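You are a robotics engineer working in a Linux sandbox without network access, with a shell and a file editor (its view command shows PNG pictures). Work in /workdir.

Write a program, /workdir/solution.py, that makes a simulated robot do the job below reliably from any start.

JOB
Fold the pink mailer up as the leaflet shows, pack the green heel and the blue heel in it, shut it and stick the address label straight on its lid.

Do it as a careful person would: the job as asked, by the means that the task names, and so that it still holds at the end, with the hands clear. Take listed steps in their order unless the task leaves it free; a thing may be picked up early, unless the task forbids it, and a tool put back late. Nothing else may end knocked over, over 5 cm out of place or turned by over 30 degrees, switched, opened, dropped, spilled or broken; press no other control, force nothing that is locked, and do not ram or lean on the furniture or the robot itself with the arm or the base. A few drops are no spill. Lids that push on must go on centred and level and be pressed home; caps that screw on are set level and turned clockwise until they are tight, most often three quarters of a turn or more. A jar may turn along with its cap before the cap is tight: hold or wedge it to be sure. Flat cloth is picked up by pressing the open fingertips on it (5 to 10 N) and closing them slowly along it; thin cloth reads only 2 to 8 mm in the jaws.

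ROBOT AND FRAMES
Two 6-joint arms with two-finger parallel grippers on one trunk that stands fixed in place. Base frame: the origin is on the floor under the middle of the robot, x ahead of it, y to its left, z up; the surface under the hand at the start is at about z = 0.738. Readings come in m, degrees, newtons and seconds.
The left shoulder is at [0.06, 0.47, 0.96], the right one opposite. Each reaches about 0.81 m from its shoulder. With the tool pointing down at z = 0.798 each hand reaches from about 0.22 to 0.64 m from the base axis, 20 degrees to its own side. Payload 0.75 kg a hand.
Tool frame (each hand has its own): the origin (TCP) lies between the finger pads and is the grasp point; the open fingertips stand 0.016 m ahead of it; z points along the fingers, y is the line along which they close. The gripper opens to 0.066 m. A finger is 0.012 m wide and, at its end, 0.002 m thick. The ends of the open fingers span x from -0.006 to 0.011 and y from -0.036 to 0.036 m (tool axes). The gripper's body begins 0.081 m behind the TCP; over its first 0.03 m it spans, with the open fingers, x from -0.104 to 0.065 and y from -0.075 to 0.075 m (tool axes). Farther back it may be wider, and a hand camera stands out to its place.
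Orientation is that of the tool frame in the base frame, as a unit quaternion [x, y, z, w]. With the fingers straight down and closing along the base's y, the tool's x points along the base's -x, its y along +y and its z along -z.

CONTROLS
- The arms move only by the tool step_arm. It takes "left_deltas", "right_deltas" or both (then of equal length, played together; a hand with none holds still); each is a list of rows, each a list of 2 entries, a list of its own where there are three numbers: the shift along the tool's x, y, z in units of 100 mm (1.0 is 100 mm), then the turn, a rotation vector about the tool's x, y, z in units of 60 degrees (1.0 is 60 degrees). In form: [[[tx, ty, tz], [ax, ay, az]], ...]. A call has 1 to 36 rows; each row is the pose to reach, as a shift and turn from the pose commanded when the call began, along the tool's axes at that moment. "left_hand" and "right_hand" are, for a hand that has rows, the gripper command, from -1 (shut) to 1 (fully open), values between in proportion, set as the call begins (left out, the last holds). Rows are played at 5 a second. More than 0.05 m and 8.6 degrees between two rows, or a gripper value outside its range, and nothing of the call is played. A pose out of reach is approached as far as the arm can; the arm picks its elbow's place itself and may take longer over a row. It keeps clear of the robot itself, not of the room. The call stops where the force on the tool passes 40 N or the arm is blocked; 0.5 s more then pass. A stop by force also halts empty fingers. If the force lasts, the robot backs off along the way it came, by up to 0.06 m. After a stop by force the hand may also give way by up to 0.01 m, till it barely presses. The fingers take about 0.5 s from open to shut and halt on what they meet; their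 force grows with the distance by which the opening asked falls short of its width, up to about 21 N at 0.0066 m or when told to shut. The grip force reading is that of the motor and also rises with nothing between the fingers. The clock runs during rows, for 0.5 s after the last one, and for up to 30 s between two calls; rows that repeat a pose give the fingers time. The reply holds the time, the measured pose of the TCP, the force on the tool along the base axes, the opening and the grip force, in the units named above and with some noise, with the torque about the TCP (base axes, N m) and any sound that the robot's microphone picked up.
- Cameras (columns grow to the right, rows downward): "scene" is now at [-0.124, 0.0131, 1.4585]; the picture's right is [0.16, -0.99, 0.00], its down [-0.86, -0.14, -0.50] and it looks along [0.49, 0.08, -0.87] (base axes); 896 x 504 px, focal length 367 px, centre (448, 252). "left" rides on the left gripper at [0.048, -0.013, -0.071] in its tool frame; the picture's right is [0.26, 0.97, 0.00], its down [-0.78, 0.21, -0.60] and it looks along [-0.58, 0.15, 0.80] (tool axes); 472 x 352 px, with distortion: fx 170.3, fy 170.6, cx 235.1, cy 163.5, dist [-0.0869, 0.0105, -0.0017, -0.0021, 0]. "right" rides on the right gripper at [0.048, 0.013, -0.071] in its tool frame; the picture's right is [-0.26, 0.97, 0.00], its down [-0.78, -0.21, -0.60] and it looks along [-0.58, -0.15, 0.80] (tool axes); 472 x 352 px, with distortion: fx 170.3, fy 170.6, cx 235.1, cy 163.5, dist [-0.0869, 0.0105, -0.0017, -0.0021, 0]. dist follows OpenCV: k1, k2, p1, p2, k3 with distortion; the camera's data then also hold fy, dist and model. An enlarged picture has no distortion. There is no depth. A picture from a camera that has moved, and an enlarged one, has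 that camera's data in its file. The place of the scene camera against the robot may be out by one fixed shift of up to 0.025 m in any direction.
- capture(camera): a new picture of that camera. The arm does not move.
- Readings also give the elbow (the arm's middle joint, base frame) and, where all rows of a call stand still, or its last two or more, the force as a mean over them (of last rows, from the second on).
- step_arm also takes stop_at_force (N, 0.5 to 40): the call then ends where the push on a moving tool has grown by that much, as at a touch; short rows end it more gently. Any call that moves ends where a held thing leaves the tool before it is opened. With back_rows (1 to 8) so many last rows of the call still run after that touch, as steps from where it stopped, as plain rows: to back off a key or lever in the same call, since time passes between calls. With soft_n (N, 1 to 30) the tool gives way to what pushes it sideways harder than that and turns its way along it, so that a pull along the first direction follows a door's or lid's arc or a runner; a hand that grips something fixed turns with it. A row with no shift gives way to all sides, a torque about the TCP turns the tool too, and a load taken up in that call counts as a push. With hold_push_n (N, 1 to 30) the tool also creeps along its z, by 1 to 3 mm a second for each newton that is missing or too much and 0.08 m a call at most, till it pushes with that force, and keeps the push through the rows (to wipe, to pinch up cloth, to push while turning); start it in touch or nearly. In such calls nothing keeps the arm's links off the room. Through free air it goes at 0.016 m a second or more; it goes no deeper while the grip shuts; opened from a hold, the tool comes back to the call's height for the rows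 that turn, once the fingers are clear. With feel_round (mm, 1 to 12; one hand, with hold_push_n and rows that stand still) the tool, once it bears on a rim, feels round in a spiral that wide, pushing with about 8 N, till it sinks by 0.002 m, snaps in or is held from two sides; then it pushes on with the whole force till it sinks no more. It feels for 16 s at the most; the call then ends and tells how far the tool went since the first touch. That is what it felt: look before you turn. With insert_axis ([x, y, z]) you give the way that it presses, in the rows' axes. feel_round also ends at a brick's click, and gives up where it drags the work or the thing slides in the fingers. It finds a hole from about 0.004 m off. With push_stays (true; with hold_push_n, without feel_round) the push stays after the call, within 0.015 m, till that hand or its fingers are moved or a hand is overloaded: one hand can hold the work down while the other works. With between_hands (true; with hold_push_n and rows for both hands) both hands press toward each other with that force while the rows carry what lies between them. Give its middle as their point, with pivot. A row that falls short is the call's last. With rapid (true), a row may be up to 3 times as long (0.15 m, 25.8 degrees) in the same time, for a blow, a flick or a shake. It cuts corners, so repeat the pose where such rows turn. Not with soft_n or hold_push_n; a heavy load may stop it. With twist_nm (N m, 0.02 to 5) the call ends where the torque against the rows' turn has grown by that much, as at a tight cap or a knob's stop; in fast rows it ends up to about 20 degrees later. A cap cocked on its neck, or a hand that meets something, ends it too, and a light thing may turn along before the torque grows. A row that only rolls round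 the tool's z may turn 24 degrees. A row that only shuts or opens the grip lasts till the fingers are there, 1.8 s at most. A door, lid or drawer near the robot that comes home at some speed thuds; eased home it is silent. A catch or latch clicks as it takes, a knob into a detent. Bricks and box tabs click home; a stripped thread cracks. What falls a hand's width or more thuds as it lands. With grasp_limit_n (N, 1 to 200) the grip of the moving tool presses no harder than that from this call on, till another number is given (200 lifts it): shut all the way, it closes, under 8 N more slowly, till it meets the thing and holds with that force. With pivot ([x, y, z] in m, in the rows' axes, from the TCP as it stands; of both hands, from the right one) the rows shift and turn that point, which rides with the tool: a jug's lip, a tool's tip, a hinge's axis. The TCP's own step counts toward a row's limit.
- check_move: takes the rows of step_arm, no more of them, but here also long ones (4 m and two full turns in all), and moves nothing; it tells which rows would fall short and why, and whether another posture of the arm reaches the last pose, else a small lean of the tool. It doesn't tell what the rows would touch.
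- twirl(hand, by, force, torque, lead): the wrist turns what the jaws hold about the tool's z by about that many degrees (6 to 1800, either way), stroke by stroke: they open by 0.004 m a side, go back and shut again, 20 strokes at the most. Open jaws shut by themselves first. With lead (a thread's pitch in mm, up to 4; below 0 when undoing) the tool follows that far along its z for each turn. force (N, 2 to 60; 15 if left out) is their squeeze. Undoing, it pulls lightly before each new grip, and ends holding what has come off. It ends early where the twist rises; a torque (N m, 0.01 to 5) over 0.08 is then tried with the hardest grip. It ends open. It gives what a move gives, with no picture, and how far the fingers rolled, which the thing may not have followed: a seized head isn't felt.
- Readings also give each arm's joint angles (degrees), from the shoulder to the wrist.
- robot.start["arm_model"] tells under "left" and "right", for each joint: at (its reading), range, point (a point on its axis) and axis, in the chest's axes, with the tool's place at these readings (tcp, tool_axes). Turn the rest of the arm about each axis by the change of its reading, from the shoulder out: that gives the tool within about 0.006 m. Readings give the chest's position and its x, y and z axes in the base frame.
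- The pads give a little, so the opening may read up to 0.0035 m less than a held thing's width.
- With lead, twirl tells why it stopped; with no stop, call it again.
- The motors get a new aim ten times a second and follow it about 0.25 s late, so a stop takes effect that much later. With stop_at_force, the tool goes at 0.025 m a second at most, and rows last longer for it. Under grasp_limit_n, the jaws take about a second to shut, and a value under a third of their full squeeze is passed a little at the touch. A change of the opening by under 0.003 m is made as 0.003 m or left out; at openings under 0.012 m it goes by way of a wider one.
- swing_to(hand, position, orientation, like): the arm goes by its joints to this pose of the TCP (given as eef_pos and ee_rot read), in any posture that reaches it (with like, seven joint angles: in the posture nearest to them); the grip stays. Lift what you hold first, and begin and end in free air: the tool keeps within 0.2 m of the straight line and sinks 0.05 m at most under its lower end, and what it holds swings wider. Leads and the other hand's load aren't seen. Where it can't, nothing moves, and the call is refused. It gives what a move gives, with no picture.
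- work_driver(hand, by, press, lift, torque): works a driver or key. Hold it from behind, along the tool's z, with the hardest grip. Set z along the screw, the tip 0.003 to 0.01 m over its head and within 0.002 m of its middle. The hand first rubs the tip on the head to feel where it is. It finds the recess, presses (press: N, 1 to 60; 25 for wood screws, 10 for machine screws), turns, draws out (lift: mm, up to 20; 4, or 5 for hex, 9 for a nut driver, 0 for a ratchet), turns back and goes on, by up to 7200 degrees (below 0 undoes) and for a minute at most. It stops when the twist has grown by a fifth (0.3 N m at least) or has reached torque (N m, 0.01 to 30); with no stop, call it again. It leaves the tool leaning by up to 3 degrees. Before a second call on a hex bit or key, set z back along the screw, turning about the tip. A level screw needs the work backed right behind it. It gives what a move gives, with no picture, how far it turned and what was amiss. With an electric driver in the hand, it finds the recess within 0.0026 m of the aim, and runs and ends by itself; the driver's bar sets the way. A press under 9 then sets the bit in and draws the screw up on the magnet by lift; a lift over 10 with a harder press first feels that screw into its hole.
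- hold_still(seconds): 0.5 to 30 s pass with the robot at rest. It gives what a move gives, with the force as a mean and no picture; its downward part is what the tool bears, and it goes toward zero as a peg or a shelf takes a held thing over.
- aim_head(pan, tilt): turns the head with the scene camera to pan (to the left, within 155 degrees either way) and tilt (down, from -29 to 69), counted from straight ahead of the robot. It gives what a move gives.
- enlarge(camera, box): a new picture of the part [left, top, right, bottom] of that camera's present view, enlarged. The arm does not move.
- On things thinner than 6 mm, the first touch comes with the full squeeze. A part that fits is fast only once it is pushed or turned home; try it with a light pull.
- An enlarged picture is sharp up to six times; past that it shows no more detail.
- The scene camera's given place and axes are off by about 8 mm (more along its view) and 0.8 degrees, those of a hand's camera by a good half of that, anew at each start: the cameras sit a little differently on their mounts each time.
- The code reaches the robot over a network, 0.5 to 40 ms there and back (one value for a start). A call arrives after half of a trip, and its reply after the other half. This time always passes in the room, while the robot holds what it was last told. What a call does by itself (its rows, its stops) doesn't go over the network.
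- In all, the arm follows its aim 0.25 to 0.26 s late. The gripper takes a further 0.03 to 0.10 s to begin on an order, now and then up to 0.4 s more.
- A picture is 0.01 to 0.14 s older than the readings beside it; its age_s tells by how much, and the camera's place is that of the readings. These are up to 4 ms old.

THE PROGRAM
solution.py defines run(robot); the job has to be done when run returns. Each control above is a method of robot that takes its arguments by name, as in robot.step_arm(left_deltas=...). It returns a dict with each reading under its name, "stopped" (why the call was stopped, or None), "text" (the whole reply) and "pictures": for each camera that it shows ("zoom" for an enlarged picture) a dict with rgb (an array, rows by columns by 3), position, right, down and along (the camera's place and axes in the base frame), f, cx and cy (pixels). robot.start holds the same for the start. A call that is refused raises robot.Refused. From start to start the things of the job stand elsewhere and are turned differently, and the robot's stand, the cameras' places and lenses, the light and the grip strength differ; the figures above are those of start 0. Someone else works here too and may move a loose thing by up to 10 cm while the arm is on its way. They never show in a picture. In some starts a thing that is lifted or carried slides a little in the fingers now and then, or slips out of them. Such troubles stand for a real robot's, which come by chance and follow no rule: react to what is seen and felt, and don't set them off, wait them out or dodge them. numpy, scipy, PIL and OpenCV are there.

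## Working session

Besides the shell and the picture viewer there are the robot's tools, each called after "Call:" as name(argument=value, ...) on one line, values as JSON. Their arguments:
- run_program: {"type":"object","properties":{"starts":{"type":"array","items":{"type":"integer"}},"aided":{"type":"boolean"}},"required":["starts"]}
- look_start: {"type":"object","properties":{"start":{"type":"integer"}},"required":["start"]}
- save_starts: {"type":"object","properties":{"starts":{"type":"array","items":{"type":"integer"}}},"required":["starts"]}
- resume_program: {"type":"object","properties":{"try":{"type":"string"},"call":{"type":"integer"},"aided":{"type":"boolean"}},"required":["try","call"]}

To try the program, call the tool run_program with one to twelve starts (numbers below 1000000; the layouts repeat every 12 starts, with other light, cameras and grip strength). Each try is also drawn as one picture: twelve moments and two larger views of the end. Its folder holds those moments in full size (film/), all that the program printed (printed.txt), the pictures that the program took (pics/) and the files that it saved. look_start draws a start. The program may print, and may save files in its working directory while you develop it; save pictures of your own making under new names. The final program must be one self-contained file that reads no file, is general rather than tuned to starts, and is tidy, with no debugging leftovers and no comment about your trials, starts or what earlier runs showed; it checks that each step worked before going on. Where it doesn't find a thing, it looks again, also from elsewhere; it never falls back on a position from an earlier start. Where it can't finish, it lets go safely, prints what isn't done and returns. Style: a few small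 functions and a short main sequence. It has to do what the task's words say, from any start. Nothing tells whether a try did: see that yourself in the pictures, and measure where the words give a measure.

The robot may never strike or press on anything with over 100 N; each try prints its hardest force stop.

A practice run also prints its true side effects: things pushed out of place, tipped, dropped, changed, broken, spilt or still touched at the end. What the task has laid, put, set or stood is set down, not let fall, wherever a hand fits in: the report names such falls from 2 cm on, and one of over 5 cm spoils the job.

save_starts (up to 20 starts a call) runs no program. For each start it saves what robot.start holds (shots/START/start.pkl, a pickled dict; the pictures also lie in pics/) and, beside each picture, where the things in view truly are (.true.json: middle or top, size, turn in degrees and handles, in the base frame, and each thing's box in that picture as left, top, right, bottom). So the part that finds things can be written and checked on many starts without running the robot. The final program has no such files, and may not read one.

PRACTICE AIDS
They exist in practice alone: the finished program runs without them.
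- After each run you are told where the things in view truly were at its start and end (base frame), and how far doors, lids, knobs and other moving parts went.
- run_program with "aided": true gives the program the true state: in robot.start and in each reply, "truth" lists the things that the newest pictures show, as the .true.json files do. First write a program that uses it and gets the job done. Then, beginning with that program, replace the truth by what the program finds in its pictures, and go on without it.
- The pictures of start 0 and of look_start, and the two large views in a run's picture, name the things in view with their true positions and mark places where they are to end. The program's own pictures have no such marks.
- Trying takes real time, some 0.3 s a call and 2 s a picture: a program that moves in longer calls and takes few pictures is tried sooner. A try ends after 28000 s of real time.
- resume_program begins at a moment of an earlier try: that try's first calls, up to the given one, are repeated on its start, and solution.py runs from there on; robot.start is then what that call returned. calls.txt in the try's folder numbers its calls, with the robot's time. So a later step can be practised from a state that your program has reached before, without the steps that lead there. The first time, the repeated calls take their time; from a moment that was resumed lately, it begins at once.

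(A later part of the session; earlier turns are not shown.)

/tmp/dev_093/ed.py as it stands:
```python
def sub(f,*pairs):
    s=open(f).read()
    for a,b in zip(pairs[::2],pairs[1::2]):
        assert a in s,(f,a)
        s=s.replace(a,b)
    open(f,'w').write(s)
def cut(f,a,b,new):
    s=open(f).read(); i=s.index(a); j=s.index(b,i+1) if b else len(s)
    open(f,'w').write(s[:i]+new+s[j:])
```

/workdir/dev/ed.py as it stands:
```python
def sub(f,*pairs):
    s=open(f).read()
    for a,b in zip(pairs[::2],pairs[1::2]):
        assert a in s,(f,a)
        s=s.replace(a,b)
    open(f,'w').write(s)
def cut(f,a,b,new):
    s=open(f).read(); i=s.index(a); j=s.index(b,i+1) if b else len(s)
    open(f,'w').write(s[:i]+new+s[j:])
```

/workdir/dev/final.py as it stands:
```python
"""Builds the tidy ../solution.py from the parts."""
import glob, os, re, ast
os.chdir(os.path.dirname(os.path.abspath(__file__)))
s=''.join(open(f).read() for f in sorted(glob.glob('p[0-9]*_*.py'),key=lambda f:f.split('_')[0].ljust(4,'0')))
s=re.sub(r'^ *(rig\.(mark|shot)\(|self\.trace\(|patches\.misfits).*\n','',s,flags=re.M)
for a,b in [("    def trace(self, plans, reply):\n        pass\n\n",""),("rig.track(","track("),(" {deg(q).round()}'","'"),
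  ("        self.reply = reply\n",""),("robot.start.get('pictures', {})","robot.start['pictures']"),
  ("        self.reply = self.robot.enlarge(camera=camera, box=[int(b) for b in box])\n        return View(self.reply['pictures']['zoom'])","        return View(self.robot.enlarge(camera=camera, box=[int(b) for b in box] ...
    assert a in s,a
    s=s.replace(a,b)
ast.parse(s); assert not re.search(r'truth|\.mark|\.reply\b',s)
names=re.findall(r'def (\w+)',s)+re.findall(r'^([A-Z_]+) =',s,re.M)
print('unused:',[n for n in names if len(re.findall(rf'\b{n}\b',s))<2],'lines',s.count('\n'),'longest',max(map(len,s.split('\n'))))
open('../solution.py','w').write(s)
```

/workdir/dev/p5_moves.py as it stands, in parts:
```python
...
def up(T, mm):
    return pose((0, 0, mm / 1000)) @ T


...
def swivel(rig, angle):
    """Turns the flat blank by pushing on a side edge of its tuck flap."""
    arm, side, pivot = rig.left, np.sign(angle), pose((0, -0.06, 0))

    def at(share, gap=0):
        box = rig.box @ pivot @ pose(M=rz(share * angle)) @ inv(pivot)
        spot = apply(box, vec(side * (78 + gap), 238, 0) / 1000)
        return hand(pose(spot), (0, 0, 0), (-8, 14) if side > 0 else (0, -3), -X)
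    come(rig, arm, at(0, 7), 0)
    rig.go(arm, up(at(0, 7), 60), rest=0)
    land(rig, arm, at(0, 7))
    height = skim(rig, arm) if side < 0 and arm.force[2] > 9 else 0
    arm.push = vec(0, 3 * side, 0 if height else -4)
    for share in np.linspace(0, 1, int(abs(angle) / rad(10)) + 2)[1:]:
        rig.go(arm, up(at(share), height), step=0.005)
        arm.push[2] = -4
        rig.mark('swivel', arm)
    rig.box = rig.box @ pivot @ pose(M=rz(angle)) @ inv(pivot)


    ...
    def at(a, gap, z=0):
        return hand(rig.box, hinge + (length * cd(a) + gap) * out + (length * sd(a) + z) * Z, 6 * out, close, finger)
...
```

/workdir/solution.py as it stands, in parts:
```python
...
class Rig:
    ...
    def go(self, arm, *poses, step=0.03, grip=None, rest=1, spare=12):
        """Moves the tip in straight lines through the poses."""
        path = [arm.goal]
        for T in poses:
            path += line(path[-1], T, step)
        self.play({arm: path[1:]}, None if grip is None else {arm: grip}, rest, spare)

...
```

Call:
run_program(starts=[93,105,69,57,97], aided=true)

```text
start 93: the program ran to its end; ended at 209 s after 128 calls; force stops 0; side effects: none; picture: runs/132_start93/film.png
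truly, at the start (base frame, m): pink mailer middle [0.273, 0.095, 0.748], turned -54.0 degrees; green heel middle [0.329, 0.494, 0.756], turned 84.0 degrees; pink mailer inside top [0.276, 0.098, 0.749], turned -54.0 degrees; blue heel middle [0.386, 0.374, 0.756], turned 122.0 degrees; address label middle [0.488, -0.182, 0.822], turned -100.0 degrees; pink mailer right outer wall middle [0.343, -0.001, 0.748], turned to -0.0 degrees (shut 90.0, open 0.0); pink mailer right front ear middle [0.27, -0.041, 0.748], turned to -0.0 degrees (shut 90.0, open 0.0); pink mailer right wall top middle [0.363, -0.028, 0.748], turned to 0.0 degrees (shut 90.0, open 0.0); pink mailer front wall middle [0.205, 0.046, 0.748], turned to 0.0 degrees (shut 90.0, open 0.0); pink mailer right inner wall middle [0.382, -0.055, 0.748], turned to 0.0 degrees (shut 90.0, open 0.0); pink mailer right back ear middle [0.404, 0.056, 0.748], turned to 0.0 degrees (shut 90.0, open 0.0); pink mailer back wall middle [0.342, 0.145, 0.748], turned to -0.0 degrees (shut 90.0, open 0.0); pink mailer left lid wing middle [0.35, 0.274, 0.748], turned to 0.0 degrees (shut 90.0, open 0.0); pink mailer left outer wall middle [0.203, 0.192, 0.748], turned to -0.0 degrees (shut 90.0, open 0.0); pink mailer right lid wing middle [0.467, 0.114, 0.748], turned to 0.0 degrees (shut 90.0, open 0.0); pink mailer lid middle [0.409, 0.194, 0.748], turned to -0.0 degrees (shut 90.0, open 0.0)
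truly, at the end (base frame, m): pink mailer middle [0.244, 0.127, 0.748], turned -89.0 degrees; green heel middle [0.329, 0.494, 0.756], turned 84.0 degrees; pink mailer inside top [0.248, 0.127, 0.749], turned -89.0 degrees; blue heel middle [0.458, 0.501, 0.756], turned -179.0 degrees; address label middle [0.488, -0.182, 0.822], turned -100.0 degrees; pink mailer left inner wall middle [0.239, 0.313, 0.748], turned to 0.0 degrees (shut 90.0, open 0.0); pink mailer left wall top middle [0.24, 0.28, 0.748], turned to 0.0 degrees (shut 90.0, open 0.0); pink mailer left back ear middle [0.324, 0.238, 0.748], turned to 0.2 degrees (shut 90.0, open 0.0); pink mailer left outer wall middle [0.241, 0.246, 0.748], turned to 0.0 degrees (shut 90.0, open 0.0); pink mailer left lid wing middle [0.409, 0.23, 0.748], turned to 0.1 degrees (shut 90.0, open 0.0); pink mailer back wall middle [0.328, 0.129, 0.748], turned to -0.0 degrees (shut 90.0, open 0.0); medium bare heel middle [0.267, -0.385, 0.756], turned 74.0 degrees; long divider middle [0.387, -0.453, 0.763], turned 4.0 degrees; large bare heel middle [0.372, -0.379, 0.757], turned -71.0 degrees; long divider middle [0.388, -0.483, 0.763], turned 4.0 degrees; pink mailer lid middle [0.411, 0.131, 0.748], turned to 0.0 degrees (shut 90.0, open 0.0)
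truly, parts that move: pink mailer right outer wall turns from 90 (shut) to 0 (open) degrees: -0 at the start, -0 to -0 on the way, 0 at the end; pink mailer right front ear turns from 90 (shut) to 0 (open) degrees: -0 at the start, -0 to -0 on the way, -0 at the end; pink mailer right wall top turns from 90 (shut) to 0 (open) degrees: 0 at the start, 0 to 0 on the way, 0 at the end; pink mailer front wall turns from 90 (shut) to 0 (open) degrees: 0 at the start, 0 to 0 on the way, 0 at the end; pink mailer right inner wall turns from 90 (shut) to 0 (open) degrees: 0 at the start, 0 to 0 on the way, 0 at the end; pink mailer right back ear turns from 90 (shut) to 0 (open) degrees: 0 at the start, 0 to 0.2 on the way, 0.2 at the end; pink mailer back wall turns from 90 (shut) to 0 (open) degrees: -0 at the start, -0 to -0 on the way, -0 at the end; pink mailer left lid wing turns from 90 (shut) to 0 (open) degrees: 0 at the start, 0 to 0.1 on the way, 0.1 at the end

start 105: the program ran to its end; ended at 201 s after 119 calls; force stops 0; side effects: none; picture: runs/132_start105/film.png
truly, at the start (base frame, m): pink mailer middle [0.273, 0.095, 0.748], turned -54.0 degrees; green heel middle [0.329, 0.494, 0.756], turned 84.0 degrees; pink mailer inside top [0.276, 0.098, 0.749], turned -54.0 degrees; blue heel middle [0.386, 0.374, 0.756], turned 122.0 degrees; address label middle [0.488, -0.182, 0.822], turned -100.0 degrees; pink mailer right outer wall middle [0.343, -0.001, 0.748], turned to -0.0 degrees (shut 90.0, open 0.0); pink mailer right wall top middle [0.363, -0.028, 0.748], turned to 0.0 degrees (shut 90.0, open 0.0); pink mailer right inner wall middle [0.382, -0.055, 0.748], turned to 0.0 degrees (shut 90.0, open 0.0); pink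 mailer right back ear middle [0.404, 0.056, 0.748], turned to 0.0 degrees (shut 90.0, open 0.0); pink mailer right front ear middle [0.27, -0.041, 0.748], turned to -0.0 degrees (shut 90.0, open 0.0); pink mailer back wall middle [0.342, 0.145, 0.748], turned to -0.0 degrees (shut 90.0, open 0.0); pink mailer front wall middle [0.205, 0.046, 0.748], turned to 0.0 degrees (shut 90.0, open 0.0); pink mailer right lid wing middle [0.467, 0.114, 0.748], turned to 0.0 degrees (shut 90.0, open 0.0); pink mailer lid middle [0.409, 0.194, 0.748], turned to -0.0 degrees (shut 90.0, open 0.0); pink mailer left outer wall middle [0.203, 0.192, 0.748], turned to -0.0 degrees (shut 90.0, open 0.0); pink mailer left back ear middle [0.276, 0.232, 0.748], turned to 0.0 degrees (shut 90.0, open 0.0)
truly, at the end (base frame, m): pink mailer middle [0.243, 0.124, 0.748], turned -89.0 degrees; green heel middle [0.329, 0.494, 0.756], turned 84.0 degrees; pink mailer inside top [0.247, 0.124, 0.749], turned -89.0 degrees; blue heel middle [0.457, 0.501, 0.756], turned -180.0 degrees; address label middle [0.488, -0.182, 0.822], turned -100.0 degrees; pink mailer left inner wall middle [0.239, 0.31, 0.748], turned to 0.0 degrees (shut 90.0, open 0.0); pink mailer left wall top middle [0.24, 0.277, 0.748], turned to 0.0 degrees (shut 90.0, open 0.0); pink mailer left back ear middle [0.324, 0.234, 0.748], turned to 0.0 degrees (shut 90.0, open 0.0); pink mailer left outer wall middle [0.24, 0.243, 0.748], turned to 0.0 degrees (shut 90.0, open 0.0); pink mailer left lid wing middle [0.408, 0.227, 0.748], turned to 0.0 degrees (shut 90.0, open 0.0); pink mailer back wall middle [0.327, 0.125, 0.748], turned to -0.0 degrees (shut 90.0, open 0.0); medium bare heel middle [0.267, -0.385, 0.756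], turned 74.0 degrees; large bare heel middle [0.372, -0.379, 0.757], turned -71.0 degrees; long divider middle [0.387, -0.453, 0.763], turned 4.0 degrees; long divider middle [0.388, -0.483, 0.763], turned 4.0 degrees; pink mailer lid middle [0.41, 0.127, 0.748], turned to 0.0 degrees (shut 90.0, open 0.0)
truly, parts that move: pink mailer right outer wall turns from 90 (shut) to 0 (open) degrees: -0 at the start, -0 to -0 on the way, 0 at the end; pink mailer right wall top turns from 90 (shut) to 0 (open) degrees: 0 at the start, 0 to 0 on the way, 0 at the end; pink mailer right inner wall turns from 90 (shut) to 0 (open) degrees: 0 at the start, 0 to 0 on the way, 0 at the end; pink mailer right back ear turns from 90 (shut) to 0 (open) degrees: 0 at the start, 0 to 0.1 on the way, 0.1 at the end; pink mailer right front ear turns from 90 (shut) to 0 (open) degrees: -0 at the start, -0 to -0 on the way, -0 at the end; pink mailer back wall turns from 90 (shut) to 0 (open) degrees: -0 at the start, -0 to -0 on the way, -0 at the end; pink mailer front wall turns from 90 (shut) to 0 (open) degrees: 0 at the start, 0 to 0 on the way, -0 at the end; pink mailer right lid wing turns from 90 (shut) to 0 (open) degrees: 0 at the start, 0 to 0 on the way, 0 at the end

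start 69: the program ran to its end; ended at 220 s after 140 calls; force stops 0; side effects: none; picture: runs/132_start69/film.png
truly, at the start (base frame, m): pink mailer middle [0.273, 0.096, 0.748], turned -54.0 degrees; green heel middle [0.328, 0.494, 0.756], turned 84.0 degrees; pink mailer inside top [0.276, 0.098, 0.749], turned -54.0 degrees; blue heel middle [0.386, 0.374, 0.756], turned 122.0 degrees; address label middle [0.488, -0.182, 0.822], turned -100.0 degrees; pink mailer right outer wall middle [0.343, -0.001, 0.748], turned to -0.0 degrees (shut 90.0, open 0.0); pink mailer right wall top middle [0.363, -0.028, 0.748], turned to 0.0 degrees (shut 90.0, open 0.0); pink mailer right back ear middle [0.404, 0.056, 0.748], turned to 0.0 degrees (shut 90.0, open 0.0); pink mailer right inner wall middle [0.382, -0.055, 0.748], turned to 0.0 degrees (shut 90.0, open 0.0); pink mailer right front ear middle [0.27, -0.041, 0.748], turned to -0.0 degrees (shut 90.0, open 0.0); pink mailer back wall middle [0.341, 0.145, 0.748], turned to -0.0 degrees (shut 90.0, open 0.0); pink mailer right lid wing middle [0.467, 0.114, 0.748], turned to 0.0 degrees (shut 90.0, open 0.0); pink mailer front wall middle [0.205, 0.046, 0.748], turned to 0.0 degrees (shut 90.0, open 0.0); pink mailer lid middle [0.408, 0.194, 0.748], turned to -0.0 degrees (shut 90.0, open 0.0); pink mailer left back ear middle [0.276, 0.232, 0.748], turned to 0.0 degrees (shut 90.0, open 0.0); pink mailer left outer wall middle [0.203, 0.192, 0.748], turned to -0.0 degrees (shut 90.0, open 0.0)
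truly, at the end (base frame, m): pink mailer middle [0.243, 0.128, 0.748], turned -89.0 degrees; green heel middle [0.328, 0.494, 0.756], turned 84.0 degrees; pink mailer inside top [0.247, 0.128, 0.749], turned -89.0 degrees; blue heel middle [0.455, 0.502, 0.756], turned -177.0 degrees; address label middle [0.488, -0.182, 0.822], turned -100.0 degrees; pink mailer left inner wall middle [0.242, 0.315, 0.748], turned to 0.0 degrees (shut 90.0, open 0.0); pink mailer left wall top middle [0.242, 0.281, 0.748], turned to 0.0 degrees (shut 90.0, open 0.0); pink mailer left back ear middle [0.325, 0.238, 0.748], turned to 0.0 degrees (shut 90.0, open 0.0); pink mailer left outer wall middle [0.242, 0.247, 0.748], turned to 0.0 degrees (shut 90.0, open 0.0); pink mailer left lid wing middle [0.41, 0.229, 0.748], turned to 0.0 degrees (shut 90.0, open 0.0); pink mailer back wall middle [0.328, 0.129, 0.748], turned to -0.0 degrees (shut 90.0, open 0.0); medium bare heel middle [0.267, -0.385, 0.756], turned 74.0 degrees; large bare heel middle [0.372, -0.378, 0.757], turned -71.0 degrees; long divider middle [0.387, -0.453, 0.763], turned 4.0 degrees; long divider middle [0.389, -0.483, 0.763], turned 4.0 degrees; pink mailer lid middle [0.411, 0.13, 0.748], turned to 0.0 degrees (shut 90.0, open 0.0)
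truly, parts that move: pink mailer right outer wall turns from 90 (shut) to 0 (open) degrees: -0 at the start, -0 to -0 on the way, 0 at the end; pink mailer right wall top turns from 90 (shut) to 0 (open) degrees: 0 at the start, 0 to 0 on the way, -0 at the end; pink mailer right back ear turns from 90 (shut) to 0 (open) degrees: 0 at the start, 0 to 0.2 on the way, 0.2 at the end; pink mailer right inner wall turns from 90 (shut) to 0 (open) degrees: 0 at the start, 0 to 0 on the way, 0 at the end; pink mailer right front ear turns from 90 (shut) to 0 (open) degrees: -0 at the start, -0 to -0 on the way, -0 at the end; pink mailer back wall turns from 90 (shut) to 0 (open) degrees: -0 at the start, -0 to -0 on the way, -0 at the end; pink mailer right lid wing turns from 90 (shut) to 0 (open) degrees: 0 at the start, 0 to 0 on the way, 0 at the end; pink mailer front wall turns from 90 (shut) to 0 (open) degrees: 0 at the start, 0 to 0 on the way, 0 at the end

start 57: the program ran to its end; ended at 198 s after 127 calls; force stops 0; side effects: none; picture: runs/132_start57/film.png
truly, at the start (base frame, m): pink mailer middle [0.273, 0.095, 0.748], turned -54.0 degrees; green heel middle [0.329, 0.494, 0.756], turned 84.0 degrees; pink mailer inside top [0.276, 0.098, 0.749], turned -54.0 degrees; blue heel middle [0.386, 0.374, 0.756], turned 122.0 degrees; address label middle [0.488, -0.182, 0.822], turned -100.0 degrees; pink mailer right outer wall middle [0.343, -0.001, 0.748], turned to -0.0 degrees (shut 90.0, open 0.0); pink mailer right wall top middle [0.363, -0.028, 0.748], turned to 0.0 degrees (shut 90.0, open 0.0); pink mailer right back ear middle [0.404, 0.056, 0.748], turned to 0.0 degrees (shut 90.0, open 0.0); pink mailer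 right inner wall middle [0.382, -0.055, 0.748], turned to 0.0 degrees (shut 90.0, open 0.0); pink mailer right front ear middle [0.27, -0.041, 0.748], turned to -0.0 degrees (shut 90.0, open 0.0); pink mailer back wall middle [0.342, 0.145, 0.748], turned to -0.0 degrees (shut 90.0, open 0.0); pink mailer right lid wing middle [0.467, 0.114, 0.748], turned to 0.0 degrees (shut 90.0, open 0.0); pink mailer front wall middle [0.205, 0.046, 0.748], turned to 0.0 degrees (shut 90.0, open 0.0); pink mailer left lid wing middle [0.35, 0.274, 0.748], turned to 0.0 degrees (shut 90.0, open 0.0); pink mailer lid middle [0.409, 0.194, 0.748], turned to -0.0 degrees (shut 90.0, open 0.0); pink mailer tuck flap middle [0.473, 0.24, 0.748], turned to -0.0 degrees (shut 90.0, open 0.0)
truly, at the end (base frame, m): pink mailer middle [0.244, 0.13, 0.748], turned -90.0 degrees; green heel middle [0.329, 0.494, 0.756], turned 84.0 degrees; pink mailer inside top [0.248, 0.13, 0.749], turned -90.0 degrees; blue heel middle [0.456, 0.502, 0.756], turned -178.0 degrees; address label middle [0.488, -0.182, 0.822], turned -100.0 degrees; pink mailer left inner wall middle [0.244, 0.316, 0.748], turned to -0.0 degrees (shut 90.0, open 0.0); pink mailer left wall top middle [0.244, 0.283, 0.748], turned to -0.0 degrees (shut 90.0, open 0.0); pink mailer left back ear middle [0.327, 0.239, 0.748], turned to 0.0 degrees (shut 90.0, open 0.0); pink mailer left outer wall middle [0.244, 0.249, 0.748], turned to 0.0 degrees (shut 90.0, open 0.0); pink mailer left lid wing middle [0.411, 0.229, 0.748], turned to 0.0 degrees (shut 90.0, open 0.0); pink mailer back wall middle [0.328, 0.13, 0.748], turned to 0.0 degrees (shut 90.0, open 0.0); medium bare heel middle [0.267, -0.385, 0.756], turned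 74.0 degrees; large bare heel middle [0.372, -0.379, 0.757], turned -71.0 degrees; long divider middle [0.387, -0.453, 0.763], turned 4.0 degrees; long divider middle [0.388, -0.483, 0.763], turned 4.0 degrees; pink mailer lid middle [0.411, 0.13, 0.748], turned to 0.0 degrees (shut 90.0, open 0.0)
truly, parts that move: pink mailer right outer wall turns from 90 (shut) to 0 (open) degrees: -0 at the start, -0 to -0 on the way, 0 at the end; pink mailer right wall top turns from 90 (shut) to 0 (open) degrees: 0 at the start, 0 to 0 on the way, 0 at the end; pink mailer right back ear turns from 90 (shut) to 0 (open) degrees: 0 at the start, 0 to 0.1 on the way, 0.1 at the end; pink mailer right inner wall turns from 90 (shut) to 0 (open) degrees: 0 at the start, 0 to 0 on the way, 0 at the end; pink mailer right front ear turns from 90 (shut) to 0 (open) degrees: -0 at the start, -0 to -0 on the way, -0 at the end; pink mailer back wall turns from 90 (shut) to 0 (open) degrees: -0 at the start, -0 to -0 on the way, 0 at the end; pink mailer right lid wing turns from 90 (shut) to 0 (open) degrees: 0 at the start, 0 to 0 on the way, 0 at the end; pink mailer front wall turns from 90 (shut) to 0 (open) degrees: 0 at the start, 0 to 0 on the way, -0 at the end

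start 97: the program ran to its end; ended at 247 s after 146 calls; force stops 0; side effects: none; picture: runs/132_start97/film.png
truly, at the start (base frame, m): pink mailer middle [0.28, 0.078, 0.738], turned -79.0 degrees; green heel middle [0.448, 0.291, 0.746], turned 17.0 degrees; pink mailer inside top [0.284, 0.079, 0.739], turned -79.0 degrees; blue heel middle [0.368, 0.299, 0.746], turned -74.0 degrees; address label middle [0.425, -0.22, 0.812], turned -77.0 degrees; pink mailer left back ear middle [0.342, 0.2, 0.738], turned to 0.0 degrees (shut 90.0, open 0.0); pink mailer left lid wing middle [0.426, 0.207, 0.738], turned to 0.0 degrees (shut 90.0, open 0.0); pink mailer left inner wall middle [0.245, 0.261, 0.738], turned to 0.0 degrees (shut 90.0, open 0.0); pink mailer left wall top middle [0.252, 0.228, 0.738], turned to 0.0 degrees (shut 90.0, open 0.0); pink mailer left outer wall middle [0.258, 0.195, 0.738], turned to -0.0 degrees (shut 90.0, open 0.0); pink mailer right outer wall middle [0.302, -0.039, 0.738], turned to -0.0 degrees (shut 90.0, open 0.0); pink mailer right wall top middle [0.309, -0.072, 0.738], turned to 0.0 degrees (shut 90.0, open 0.0); pink mailer right front ear middle [0.219, -0.044, 0.738], turned to -0.0 degrees (shut 90.0, open 0.0); pink mailer right inner wall middle [0.315, -0.105, 0.738], turned to 0.0 degrees (shut 90.0, open 0.0); pink mailer right back ear middle [0.382, -0.013, 0.738], turned to 0.0 degrees (shut 90.0, open 0.0); pink mailer lid middle [0.445, 0.109, 0.738], turned to -0.0 degrees (shut 90.0, open 0.0)
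truly, at the end (base frame, m): pink mailer middle [0.24, 0.127, 0.738], turned -90.0 degrees; green heel middle [0.354, 0.494, 0.746], turned -178.0 degrees; pink mailer inside top [0.244, 0.127, 0.739], turned -90.0 degrees; blue heel middle [0.455, 0.493, 0.746], turned 1.0 degrees; address label middle [0.425, -0.22, 0.812], turned -77.0 degrees; pink mailer left inner wall middle [0.239, 0.313, 0.738], turned to 0.0 degrees (shut 90.0, open 0.0); pink mailer left wall top middle [0.239, 0.28, 0.738], turned to 0.0 degrees (shut 90.0, open 0.0); pink mailer left back ear middle [0.323, 0.236, 0.738], turned to 0.0 degrees (shut 90.0, open 0.0); pink mailer left outer wall middle [0.239, 0.246, 0.738], turned to 0.0 degrees (shut 90.0, open 0.0); pink mailer left lid wing middle [0.407, 0.227, 0.738], turned to 0.0 degrees (shut 90.0, open 0.0); pink mailer back wall middle [0.324, 0.127, 0.738], turned to -0.0 degrees (shut 90.0, open 0.0); medium bare heel middle [0.29, -0.358, 0.746], turned 76.0 degrees; pink mailer lid middle [0.407, 0.127, 0.738], turned to 0.0 degrees (shut 90.0, open 0.0); long divider middle [0.412, -0.421, 0.753], turned 6.0 degrees; long divider middle [0.415, -0.451, 0.753], turned 6.0 degrees; large bare heel middle [0.394, -0.347, 0.747], turned -69.0 degrees
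truly, parts that move: pink mailer left back ear turns from 90 (shut) to 0 (open) degrees: 0 at the start, 0 to 0 on the way, 0 at the end; pink mailer left lid wing turns from 90 (shut) to 0 (open) degrees: 0 at the start, 0 to 0 on the way, 0 at the end; pink mailer left inner wall turns from 90 (shut) to 0 (open) degrees: 0 at the start, 0 to 0 on the way, 0 at the end; pink mailer left wall top turns from 90 (shut) to 0 (open) degrees: 0 at the start, 0 to 0 on the way, 0 at the end; pink mailer left outer wall turns from 90 (shut) to 0 (open) degrees: -0 at the start, -0 to -0 on the way, 0 at the end; pink mailer right outer wall turns from 90 (shut) to 0 (open) degrees: -0 at the start, -0 to -0 on the way, 0 at the end; pink mailer right wall top turns from 90 (shut) to 0 (open) degrees: 0 at the start, 0 to 0 on the way, -0 at the end; pink mailer right front ear turns from 90 (shut) to 0 (open) degrees: -0 at the start, -0 to -0 on the way, -0 at the end
```

```bash
cd /workdir; for d in $(ls -dt runs/*/ | head -5); do echo $d; grep -E "landed|skim|swivel|Trouble|== 3|!" $d/log.txt | cut -c1-110; done
```

```text
runs/132_start69/
  landed3 | l (-87,238,0) m(-2,0,0) F(-1,-1,9) w0.0 g20.7 |  | off -0.5 -0.8 -0.0
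  swivel | l (-28,244,1) m(1,-3,1) F(-8,-3,6) w0.0 g21.1 |  | off 10.5 -3.4 -9.2
  swivel | l (22,244,1) m(2,-3,1) F(-6,-2,3) w0.0 g20.8 |  | off 21.0 -6.6 -18.4
  swivel | l (71,237,1) m(3,-3,1) F(-3,-1,5) w0.0 g21.0 |  | off 30.0 -11.2 -27.5
  swivel | l (117,223,1) m(1,-3,1) F(-11,-1,5) w0.0 g21.1 |  | off 38.3 -17.1 -36.1
== 3 place the mailer ok, call 140, t 220
runs/132_start97/
  landed3 | l (-85,239,1) m(0,1,1) F(-6,-7,6) w0.0 g17.2 |  | off 0.5 -0.5 0.1
  swivel | l (-47,243,1) m(2,-1,1) F(-8,-5,4) w0.0 g17.0 |  | off 8.1 -2.2 -5.8
  swivel | l (-17,246,1) m(2,-1,1) F(-7,-6,3) w0.0 g17.6 |  | off 14.4 -4.3 -11.1
== 3 place the mailer ok, call 146, t 247
runs/132_start93/
  landed5 | l (-87,236,2) m(-2,-2,2) F(-5,-2,16) w0.0 g25.2 |  | off -1.0 -0.7 0.0
  skim | l (-86,237,2) m(-1,-1,-1) F(0,1,6) w0.0 g25.5 |  | off -1.0 -0.7 0.0
  swivel | l (-26,242,2) m(3,-4,0) F(-5,-3,2) w0.0 g26.0 |  | off 11.9 -4.0 -9.5
  swivel | l (24,243,3) m(4,-4,0) F(-6,-3,1) w0.0 g25.5 |  | off 23.3 -8.2 -18.5
  swivel | l (72,234,3) m(3,-6,1) F(-7,-2,2) w0.0 g25.4 |  | off 33.0 -14.3 -27.1
  swivel | l (120,219,4) m(4,-6,1) F(-9,-2,0) w0.0 g26.3 |  | off 41.7 -20.9 -36.1
== 3 place the mailer ok, call 128, t 209
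runs/132_start57/
  landed3 | l (-87,238,0) m(-2,0,0) F(0,0,10) w0.0 g21.2 |  | off -0.4 1.7 -0.0
  skim | l (-85,237,1) m(0,-1,0) F(1,2,2) w0.0 g21.2 |  | off -0.4 1.7 -0.0
  swivel | l (-26,243,2) m(4,-3,1) F(-6,-2,1) w0.0 g21.3 |  | off 12.3 0.5 -9.5
  swivel | l (23,245,3) m(4,-3,2) F(-6,-3,2) w0.0 g21.2 |  | off 23.1 -2.4 -18.3
  swivel | l (71,237,2) m(4,-4,2) F(-7,-3,1) w0.0 g21.0 |  | off 32.9 -7.4 -27.4
  swivel | l (118,221,3) m(4,-5,2) F(-9,-3,2) w0.0 g21.7 |  | off 42.6 -13.3 -36.0
== 3 place the mailer ok, call 127, t 198
runs/132_start105/
  landed5 | l (-87,237,2) m(-2,-1,2) F(-5,-2,15) w0.0 g25.7 |  | off -0.4 -0.0 -0.1
  skim | l (-82,240,4) m(3,2,2) F(-3,-2,1) w0.0 g25.8 |  | off -0.4 -0.0 -0.1
  swivel | l (-24,244,3) m(5,-2,1) F(-5,-2,1) w0.0 g26.5 |  | off 12.2 -2.4 -9.9
  swivel | l (26,245,4) m(6,-2,1) F(-6,-3,1) w0.0 g25.9 |  | off 23.8 -6.8 -18.6
  swivel | l (75,238,4) m(6,-3,2) F(-7,-3,2) w0.0 g25.2 |  | off 33.2 -12.6 -27.5
  swivel | l (122,221,5) m(6,-4,2) F(-9,-3,2) w0.0 g26.0 |  | off 42.1 -19.6 -36.4
== 3 place the mailer ok, call 119, t 201
```

```bash
cd /workdir/dev; python3 - <<'E'
from ed import *
sub('p5_moves.py',"""        rig.go(arm, up(at(share), height), step=0.005)
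""","""        rig.go(arm, up(at(share), height), step=0.005)
        arm.push[2] = -4
""")
E
python3 final.py; cp ../solution.py final_133.py.txt; grep -n -A22 "^def swivel" ../solution.py
```

```text
unused: ['__call__'] lines 1700 longest 120
825:def swivel(rig, angle):
826-    """Turns the flat blank by pushing on a side edge of its tuck flap."""
827-    arm, side, pivot = rig.left, np.sign(angle), pose((0, -0.06, 0))
828-
829-    def at(share, gap=0):
830-        box = rig.box @ pivot @ pose(M=rz(share * angle)) @ inv(pivot)
831-        spot = apply(box, vec(side * (78 + gap), 238, 0) / 1000)
832-        return hand(pose(spot), (0, 0, 0), (-8, 14) if side > 0 else (0, -3), -X)
833-    come(rig, arm, at(0, 7), 0)
834-    rig.go(arm, up(at(0, 7), 60), rest=0)
835-    land(rig, arm, at(0, 7))
836-    height = skim(rig, arm) if side < 0 and arm.force[2] > 9 else 0
837-    arm.push = vec(0, 3 * side, 0 if height else -4)
838-    for share in np.linspace(0, 1, int(abs(angle) / rad(10)) + 2)[1:]:
839-        rig.go(arm, up(at(share), height), step=0.005)
840-        arm.push[2] = -4
841-    rig.box = rig.box @ pivot @ pose(M=rz(angle)) @ inv(pivot)
842-
843-
844-def place_blank(rig, target):
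845-    """Takes the flat blank one move nearer to the target."""
846-    angle = yaw_of(inv(rig.box) @ target)
847-    roomy = pose((0, -0.1 * min(angle, 0), 0)) @ target
```

Call:
run_program(starts=[108,109,110,111,112,113,114,115,116,117,118,119], aided=false)

```text
start 108: the program ran to its end; ended at 1102 s after 616 calls; force stops 0; side effects: none; picture: runs/133_start108/film.png
truly, at the start (base frame, m): pink mailer middle [0.304, 0.075, 0.739], turned -66.0 degrees; green heel middle [0.401, 0.393, 0.747], turned 170.0 degrees; pink mailer inside top [0.308, 0.076, 0.741], turned -66.0 degrees; blue heel middle [0.52, 0.429, 0.747], turned -83.0 degrees; address label middle [0.539, -0.195, 0.813], turned -77.0 degrees; pink mailer right front ear middle [0.272, -0.058, 0.739], turned to -0.0 degrees (shut 90.0, open 0.0); pink mailer right outer wall middle [0.352, -0.034, 0.739], turned to -0.0 degrees (shut 90.0, open 0.0); pink mailer left lid wing middle [0.418, 0.233, 0.739], turned to 0.0 degrees (shut 90.0, open 0.0); pink mailer front wall middle [0.227, 0.041, 0.739], turned to 0.0 degrees (shut 90.0, open 0.0); pink mailer left back ear middle [0.336, 0.208, 0.739], turned to 0.0 degrees (shut 90.0, open 0.0); pink mailer right wall top middle [0.366, -0.065, 0.739], turned to 0.0 degrees (shut 90.0, open 0.0); pink mailer right inner wall middle [0.38, -0.096, 0.739], turned to 0.0 degrees (shut 90.0, open 0.0); pink mailer right back ear middle [0.424, 0.009, 0.739], turned to 0.0 degrees (shut 90.0, open 0.0); pink mailer left inner wall middle [0.229, 0.245, 0.739], turned to 0.0 degrees (shut 90.0, open 0.0); pink mailer left wall top middle [0.243, 0.215, 0.739], turned to 0.0 degrees (shut 90.0, open 0.0);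 pink mailer left outer wall middle [0.256, 0.184, 0.739], turned to -0.0 degrees (shut 90.0, open 0.0)
truly, at the end (base frame, m): pink mailer middle [0.398, 0.083, 0.739], turned -90.0 degrees; green heel middle [0.389, 0.056, 0.75], turned 1.0 degrees; pink mailer inside top [0.402, 0.083, 0.741], turned -90.0 degrees; blue heel middle [0.392, 0.114, 0.75], turned -179.0 degrees; address label middle [0.401, 0.069, 0.8], turned -90.0 degrees; pink mailer left wall top middle [0.397, 0.168, 0.8], turned to 88.3 degrees (shut 90.0, open 0.0); pink mailer right wall top middle [0.398, -0.002, 0.8], turned to 87.7 degrees (shut 90.0, open 0.0); pink mailer right front ear middle [0.367, -0.003, 0.769], turned to 89.5 degrees (shut 90.0, open 0.0); pink mailer left outer wall middle [0.397, 0.171, 0.77], turned to 89.5 degrees (shut 90.0, open 0.0); pink mailer right outer wall middle [0.398, -0.006, 0.77], turned to 89.6 degrees (shut 90.0, open 0.0); pink mailer left lid wing middle [0.398, 0.16, 0.776], turned to 89.0 degrees (shut 90.0, open 0.0); pink mailer left inner wall middle [0.397, 0.164, 0.77], turned to 91.1 degrees (shut 90.0, open 0.0); pink mailer left back ear middle [0.427, 0.168, 0.768], turned to 89.5 degrees (shut 90.0, open 0.0); pink mailer left front ear middle [0.367, 0.168, 0.769], turned to 89.5 degrees (shut 90.0, open 0.0); pink mailer right lid wing middle [0.399, 0.005, 0.776], turned to 87.8 degrees (shut 90.0, open 0.0); pink mailer right inner wall middle [0.398, 0.001, 0.77], turned to 92.7 degrees (shut 90.0, open 0.0)
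truly, parts that move: pink mailer right front ear turns from 90 (shut) to 0 (open) degrees: -0 at the start, -34.9 to 172 on the way, 89.5 at the end; pink mailer right outer wall turns from 90 (shut) to 0 (open) degrees: -0 at the start, -0.6 to 90.5 on the way, 89.6 at the end; pink mailer left lid wing turns from 90 (shut) to 0 (open) degrees: 0 at the start, -0.7 to 94.1 on the way, 89 at the end; pink mailer front wall turns from 90 (shut) to 0 (open) degrees: 0 at the start, 0 to 150.8 on the way, 89.4 at the end; pink mailer left back ear turns from 90 (shut) to 0 (open) degrees: 0 at the start, -44.4 to 162.1 on the way, 89.5 at the end; pink mailer right wall top turns from 90 (shut) to 0 (open) degrees: 0 at the start, -0.4 to 98.3 on the way, 87.7 at the end; pink mailer right inner wall turns from 90 (shut) to 0 (open) degrees: 0 at the start, 0 to 111.1 on the way, 92.7 at the end; pink mailer right back ear turns from 90 (shut) to 0 (open) degrees: 0 at the start, -44.4 to 158.4 on the way, 89.5 at the end

start 109: the program ran to its end; ended at 1138 s after 633 calls; force stops 0; side effects: none; picture: runs/133_start109/film.png
truly, at the start (base frame, m): pink mailer middle [0.28, 0.078, 0.738], turned -79.0 degrees; green heel middle [0.448, 0.291, 0.746], turned 17.0 degrees; pink mailer inside top [0.284, 0.079, 0.739], turned -79.0 degrees; blue heel middle [0.368, 0.299, 0.746], turned -74.0 degrees; address label middle [0.425, -0.22, 0.812], turned -77.0 degrees; pink mailer right back ear middle [0.382, -0.013, 0.738], turned to 0.0 degrees (shut 90.0, open 0.0); pink mailer right outer wall middle [0.302, -0.039, 0.738], turned to -0.0 degrees (shut 90.0, open 0.0); pink mailer right wall top middle [0.309, -0.072, 0.738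], turned to 0.0 degrees (shut 90.0, open 0.0); pink mailer right inner wall middle [0.315, -0.105, 0.738], turned to 0.0 degrees (shut 90.0, open 0.0); pink mailer right lid wing middle [0.464, 0.012, 0.738], turned to 0.0 degrees (shut 90.0, open 0.0); pink mailer right front ear middle [0.219, -0.044, 0.738], turned to -0.0 degrees (shut 90.0, open 0.0); pink mailer back wall middle [0.363, 0.094, 0.738], turned to -0.0 degrees (shut 90.0, open 0.0); label feeder middle [0.472, -0.209, 0.774], turned -77.0 degrees; pink mailer left inner wall middle [0.245, 0.261, 0.738], turned to 0.0 degrees (shut 90.0, open 0.0); pink mailer left back ear middle [0.342, 0.201, 0.738], turned to 0.0 degrees (shut 90.0, open 0.0); pink mailer left wall top middle [0.252, 0.228, 0.738], turned to 0.0 degrees (shut 90.0, open 0.0)
truly, at the end (base frame, m): pink mailer middle [0.393, 0.079, 0.738], turned -90.0 degrees; green heel middle [0.381, 0.052, 0.749], turned 3.0 degrees; pink mailer inside top [0.397, 0.079, 0.739], turned -90.0 degrees; blue heel middle [0.384, 0.113, 0.749], turned 180.0 degrees; address label middle [0.395, 0.064, 0.798], turned -90.0 degrees; pink mailer left wall top middle [0.393, 0.164, 0.799], turned to 88.1 degrees (shut 90.0, open 0.0); pink mailer right wall top middle [0.393, -0.006, 0.799], turned to 87.3 degrees (shut 90.0, open 0.0); pink mailer left outer wall middle [0.393, 0.168, 0.769], turned to 89.5 degrees (shut 90.0, open 0.0); pink mailer left lid wing middle [0.395, 0.156, 0.774], turned to 89.0 degrees (shut 90.0, open 0.0); pink mailer left inner wall middle [0.393, 0.16, 0.769], turned to 91.3 degrees (shut 90.0, open 0.0); pink mailer left front ear middle [0.363, 0.164, 0.767], turned to 89.5 degrees (shut 90.0, open 0.0);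 pink mailer left back ear middle [0.423, 0.164, 0.767], turned to 89.5 degrees (shut 90.0, open 0.0); pink mailer right outer wall middle [0.393, -0.009, 0.769], turned to 89.6 degrees (shut 90.0, open 0.0); pink mailer right inner wall middle [0.393, -0.003, 0.769], turned to 92.3 degrees (shut 90.0, open 0.0); pink mailer right lid wing middle [0.394, 0.002, 0.774], turned to 88.7 degrees (shut 90.0, open 0.0); pink mailer right back ear middle [0.423, -0.006, 0.767], turned to 89.5 degrees (shut 90.0, open 0.0)
truly, parts that move: pink mailer right back ear turns from 90 (shut) to 0 (open) degrees: 0 at the start, -47.6 to 159.7 on the way, 89.5 at the end; pink mailer right outer wall turns from 90 (shut) to 0 (open) degrees: -0 at the start, -0.5 to 90.4 on the way, 89.6 at the end; pink mailer right wall top turns from 90 (shut) to 0 (open) degrees: 0 at the start, -0.4 to 99.2 on the way, 87.3 at the end; pink mailer right inner wall turns from 90 (shut) to 0 (open) degrees: 0 at the start, 0 to 111.1 on the way, 92.3 at the end; pink mailer right lid wing turns from 90 (shut) to 0 (open) degrees: 0 at the start, 0 to 95 on the way, 88.7 at the end; pink mailer right front ear turns from 90 (shut) to 0 (open) degrees: -0 at the start, -34.6 to 172 on the way, 89.5 at the end; pink mailer back wall turns from 90 (shut) to 0 (open) degrees: -0 at the start, -0 to 154.4 on the way, 91 at the end; pink mailer left inner wall turns from 90 (shut) to 0 (open) degrees: 0 at the start, 0 to 108.3 on the way, 91.3 at the end

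start 110: the program ran to its end; ended at 1134 s after 624 calls; force stops 0; side effects: none; picture: runs/133_start110/film.png
truly, at the start (base frame, m): pink mailer middle [0.23, 0.229, 0.745], turned -90.0 degrees; green heel middle [0.47, 0.399, 0.753], turned 98.0 degrees; pink mailer inside top [0.234, 0.229, 0.746], turned -90.0 degrees; blue heel middle [0.392, 0.496, 0.753], turned 47.0 degrees; address label middle [0.418, -0.128, 0.819], turned -87.0 degrees; pink mailer right inner wall middle [0.229, 0.042, 0.745], turned to 0.0 degrees (shut 90.0, open 0.0); pink mailer right wall top middle [0.229, 0.076, 0.745], turned to 0.0 degrees (shut 90.0, open 0.0); pink mailer right back ear middle [0.313, 0.119, 0.745], turned to 0.0 degrees (shut 90.0, open 0.0); pink mailer right outer wall middle [0.23, 0.11, 0.745], turned to -0.0 degrees (shut 90.0, open 0.0); pink mailer right lid wing middle [0.398, 0.128, 0.745], turned to 0.0 degrees (shut 90.0, open 0.0); pink mailer right front ear middle [0.147, 0.12, 0.745], turned to -0.0 degrees (shut 90.0, open 0.0); pink mailer back wall middle [0.315, 0.228, 0.745], turned to -0.0 degrees (shut 90.0, open 0.0); pink mailer lid middle [0.398, 0.228, 0.745], turned to -0.0 degrees (shut 90.0, open 0.0); label feeder middle [0.466, -0.126, 0.781], turned -87.0 degrees; pink mailer front wall middle [0.146, 0.229, 0.745], turned to -0.0 degrees (shut 90.0, open 0.0); pink mailer left inner wall middle [0.232, 0.415, 0.745], turned to 0.0 degrees (shut 90.0, open 0.0)
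truly, at the end (base frame, m): pink mailer middle [0.415, 0.075, 0.745], turned -89.0 degrees; green heel middle [0.405, 0.047, 0.756], turned -178.0 degrees; pink mailer inside top [0.419, 0.075, 0.746], turned -89.0 degrees; blue heel middle [0.403, 0.107, 0.756], turned 1.0 degrees; address label middle [0.419, 0.064, 0.806], turned -89.0 degrees; pink mailer left wall top middle [0.413, 0.16, 0.806], turned to 89.0 degrees (shut 90.0, open 0.0); pink mailer right wall top middle [0.416, -0.01, 0.806], turned to 91.0 degrees (shut 90.0, open 0.0); label feeder middle [0.466, -0.126, 0.781], turned -87.0 degrees; pink mailer right front ear middle [0.386, -0.01, 0.774], turned to 89.5 degrees (shut 90.0, open 0.0); pink mailer right outer wall middle [0.416, -0.013, 0.776], turned to 89.6 degrees (shut 90.0, open 0.0); pink mailer left outer wall middle [0.413, 0.164, 0.776], turned to 89.5 degrees (shut 90.0, open 0.0); pink mailer right lid wing middle [0.417, -0.003, 0.781], turned to 87.8 degrees (shut 90.0, open 0.0); pink mailer right inner wall middle [0.416, -0.007, 0.776], turned to 89.4 degrees (shut 90.0, open 0.0); pink mailer left lid wing middle [0.415, 0.153, 0.781], turned to 89.0 degrees (shut 90.0, open 0.0); pink mailer left inner wall middle [0.414, 0.157, 0.776], turned to 90.3 degrees (shut 90.0, open 0.0); pink mailer left front ear middle [0.383, 0.16, 0.774], turned to 89.5 degrees (shut 90.0, open 0.0)
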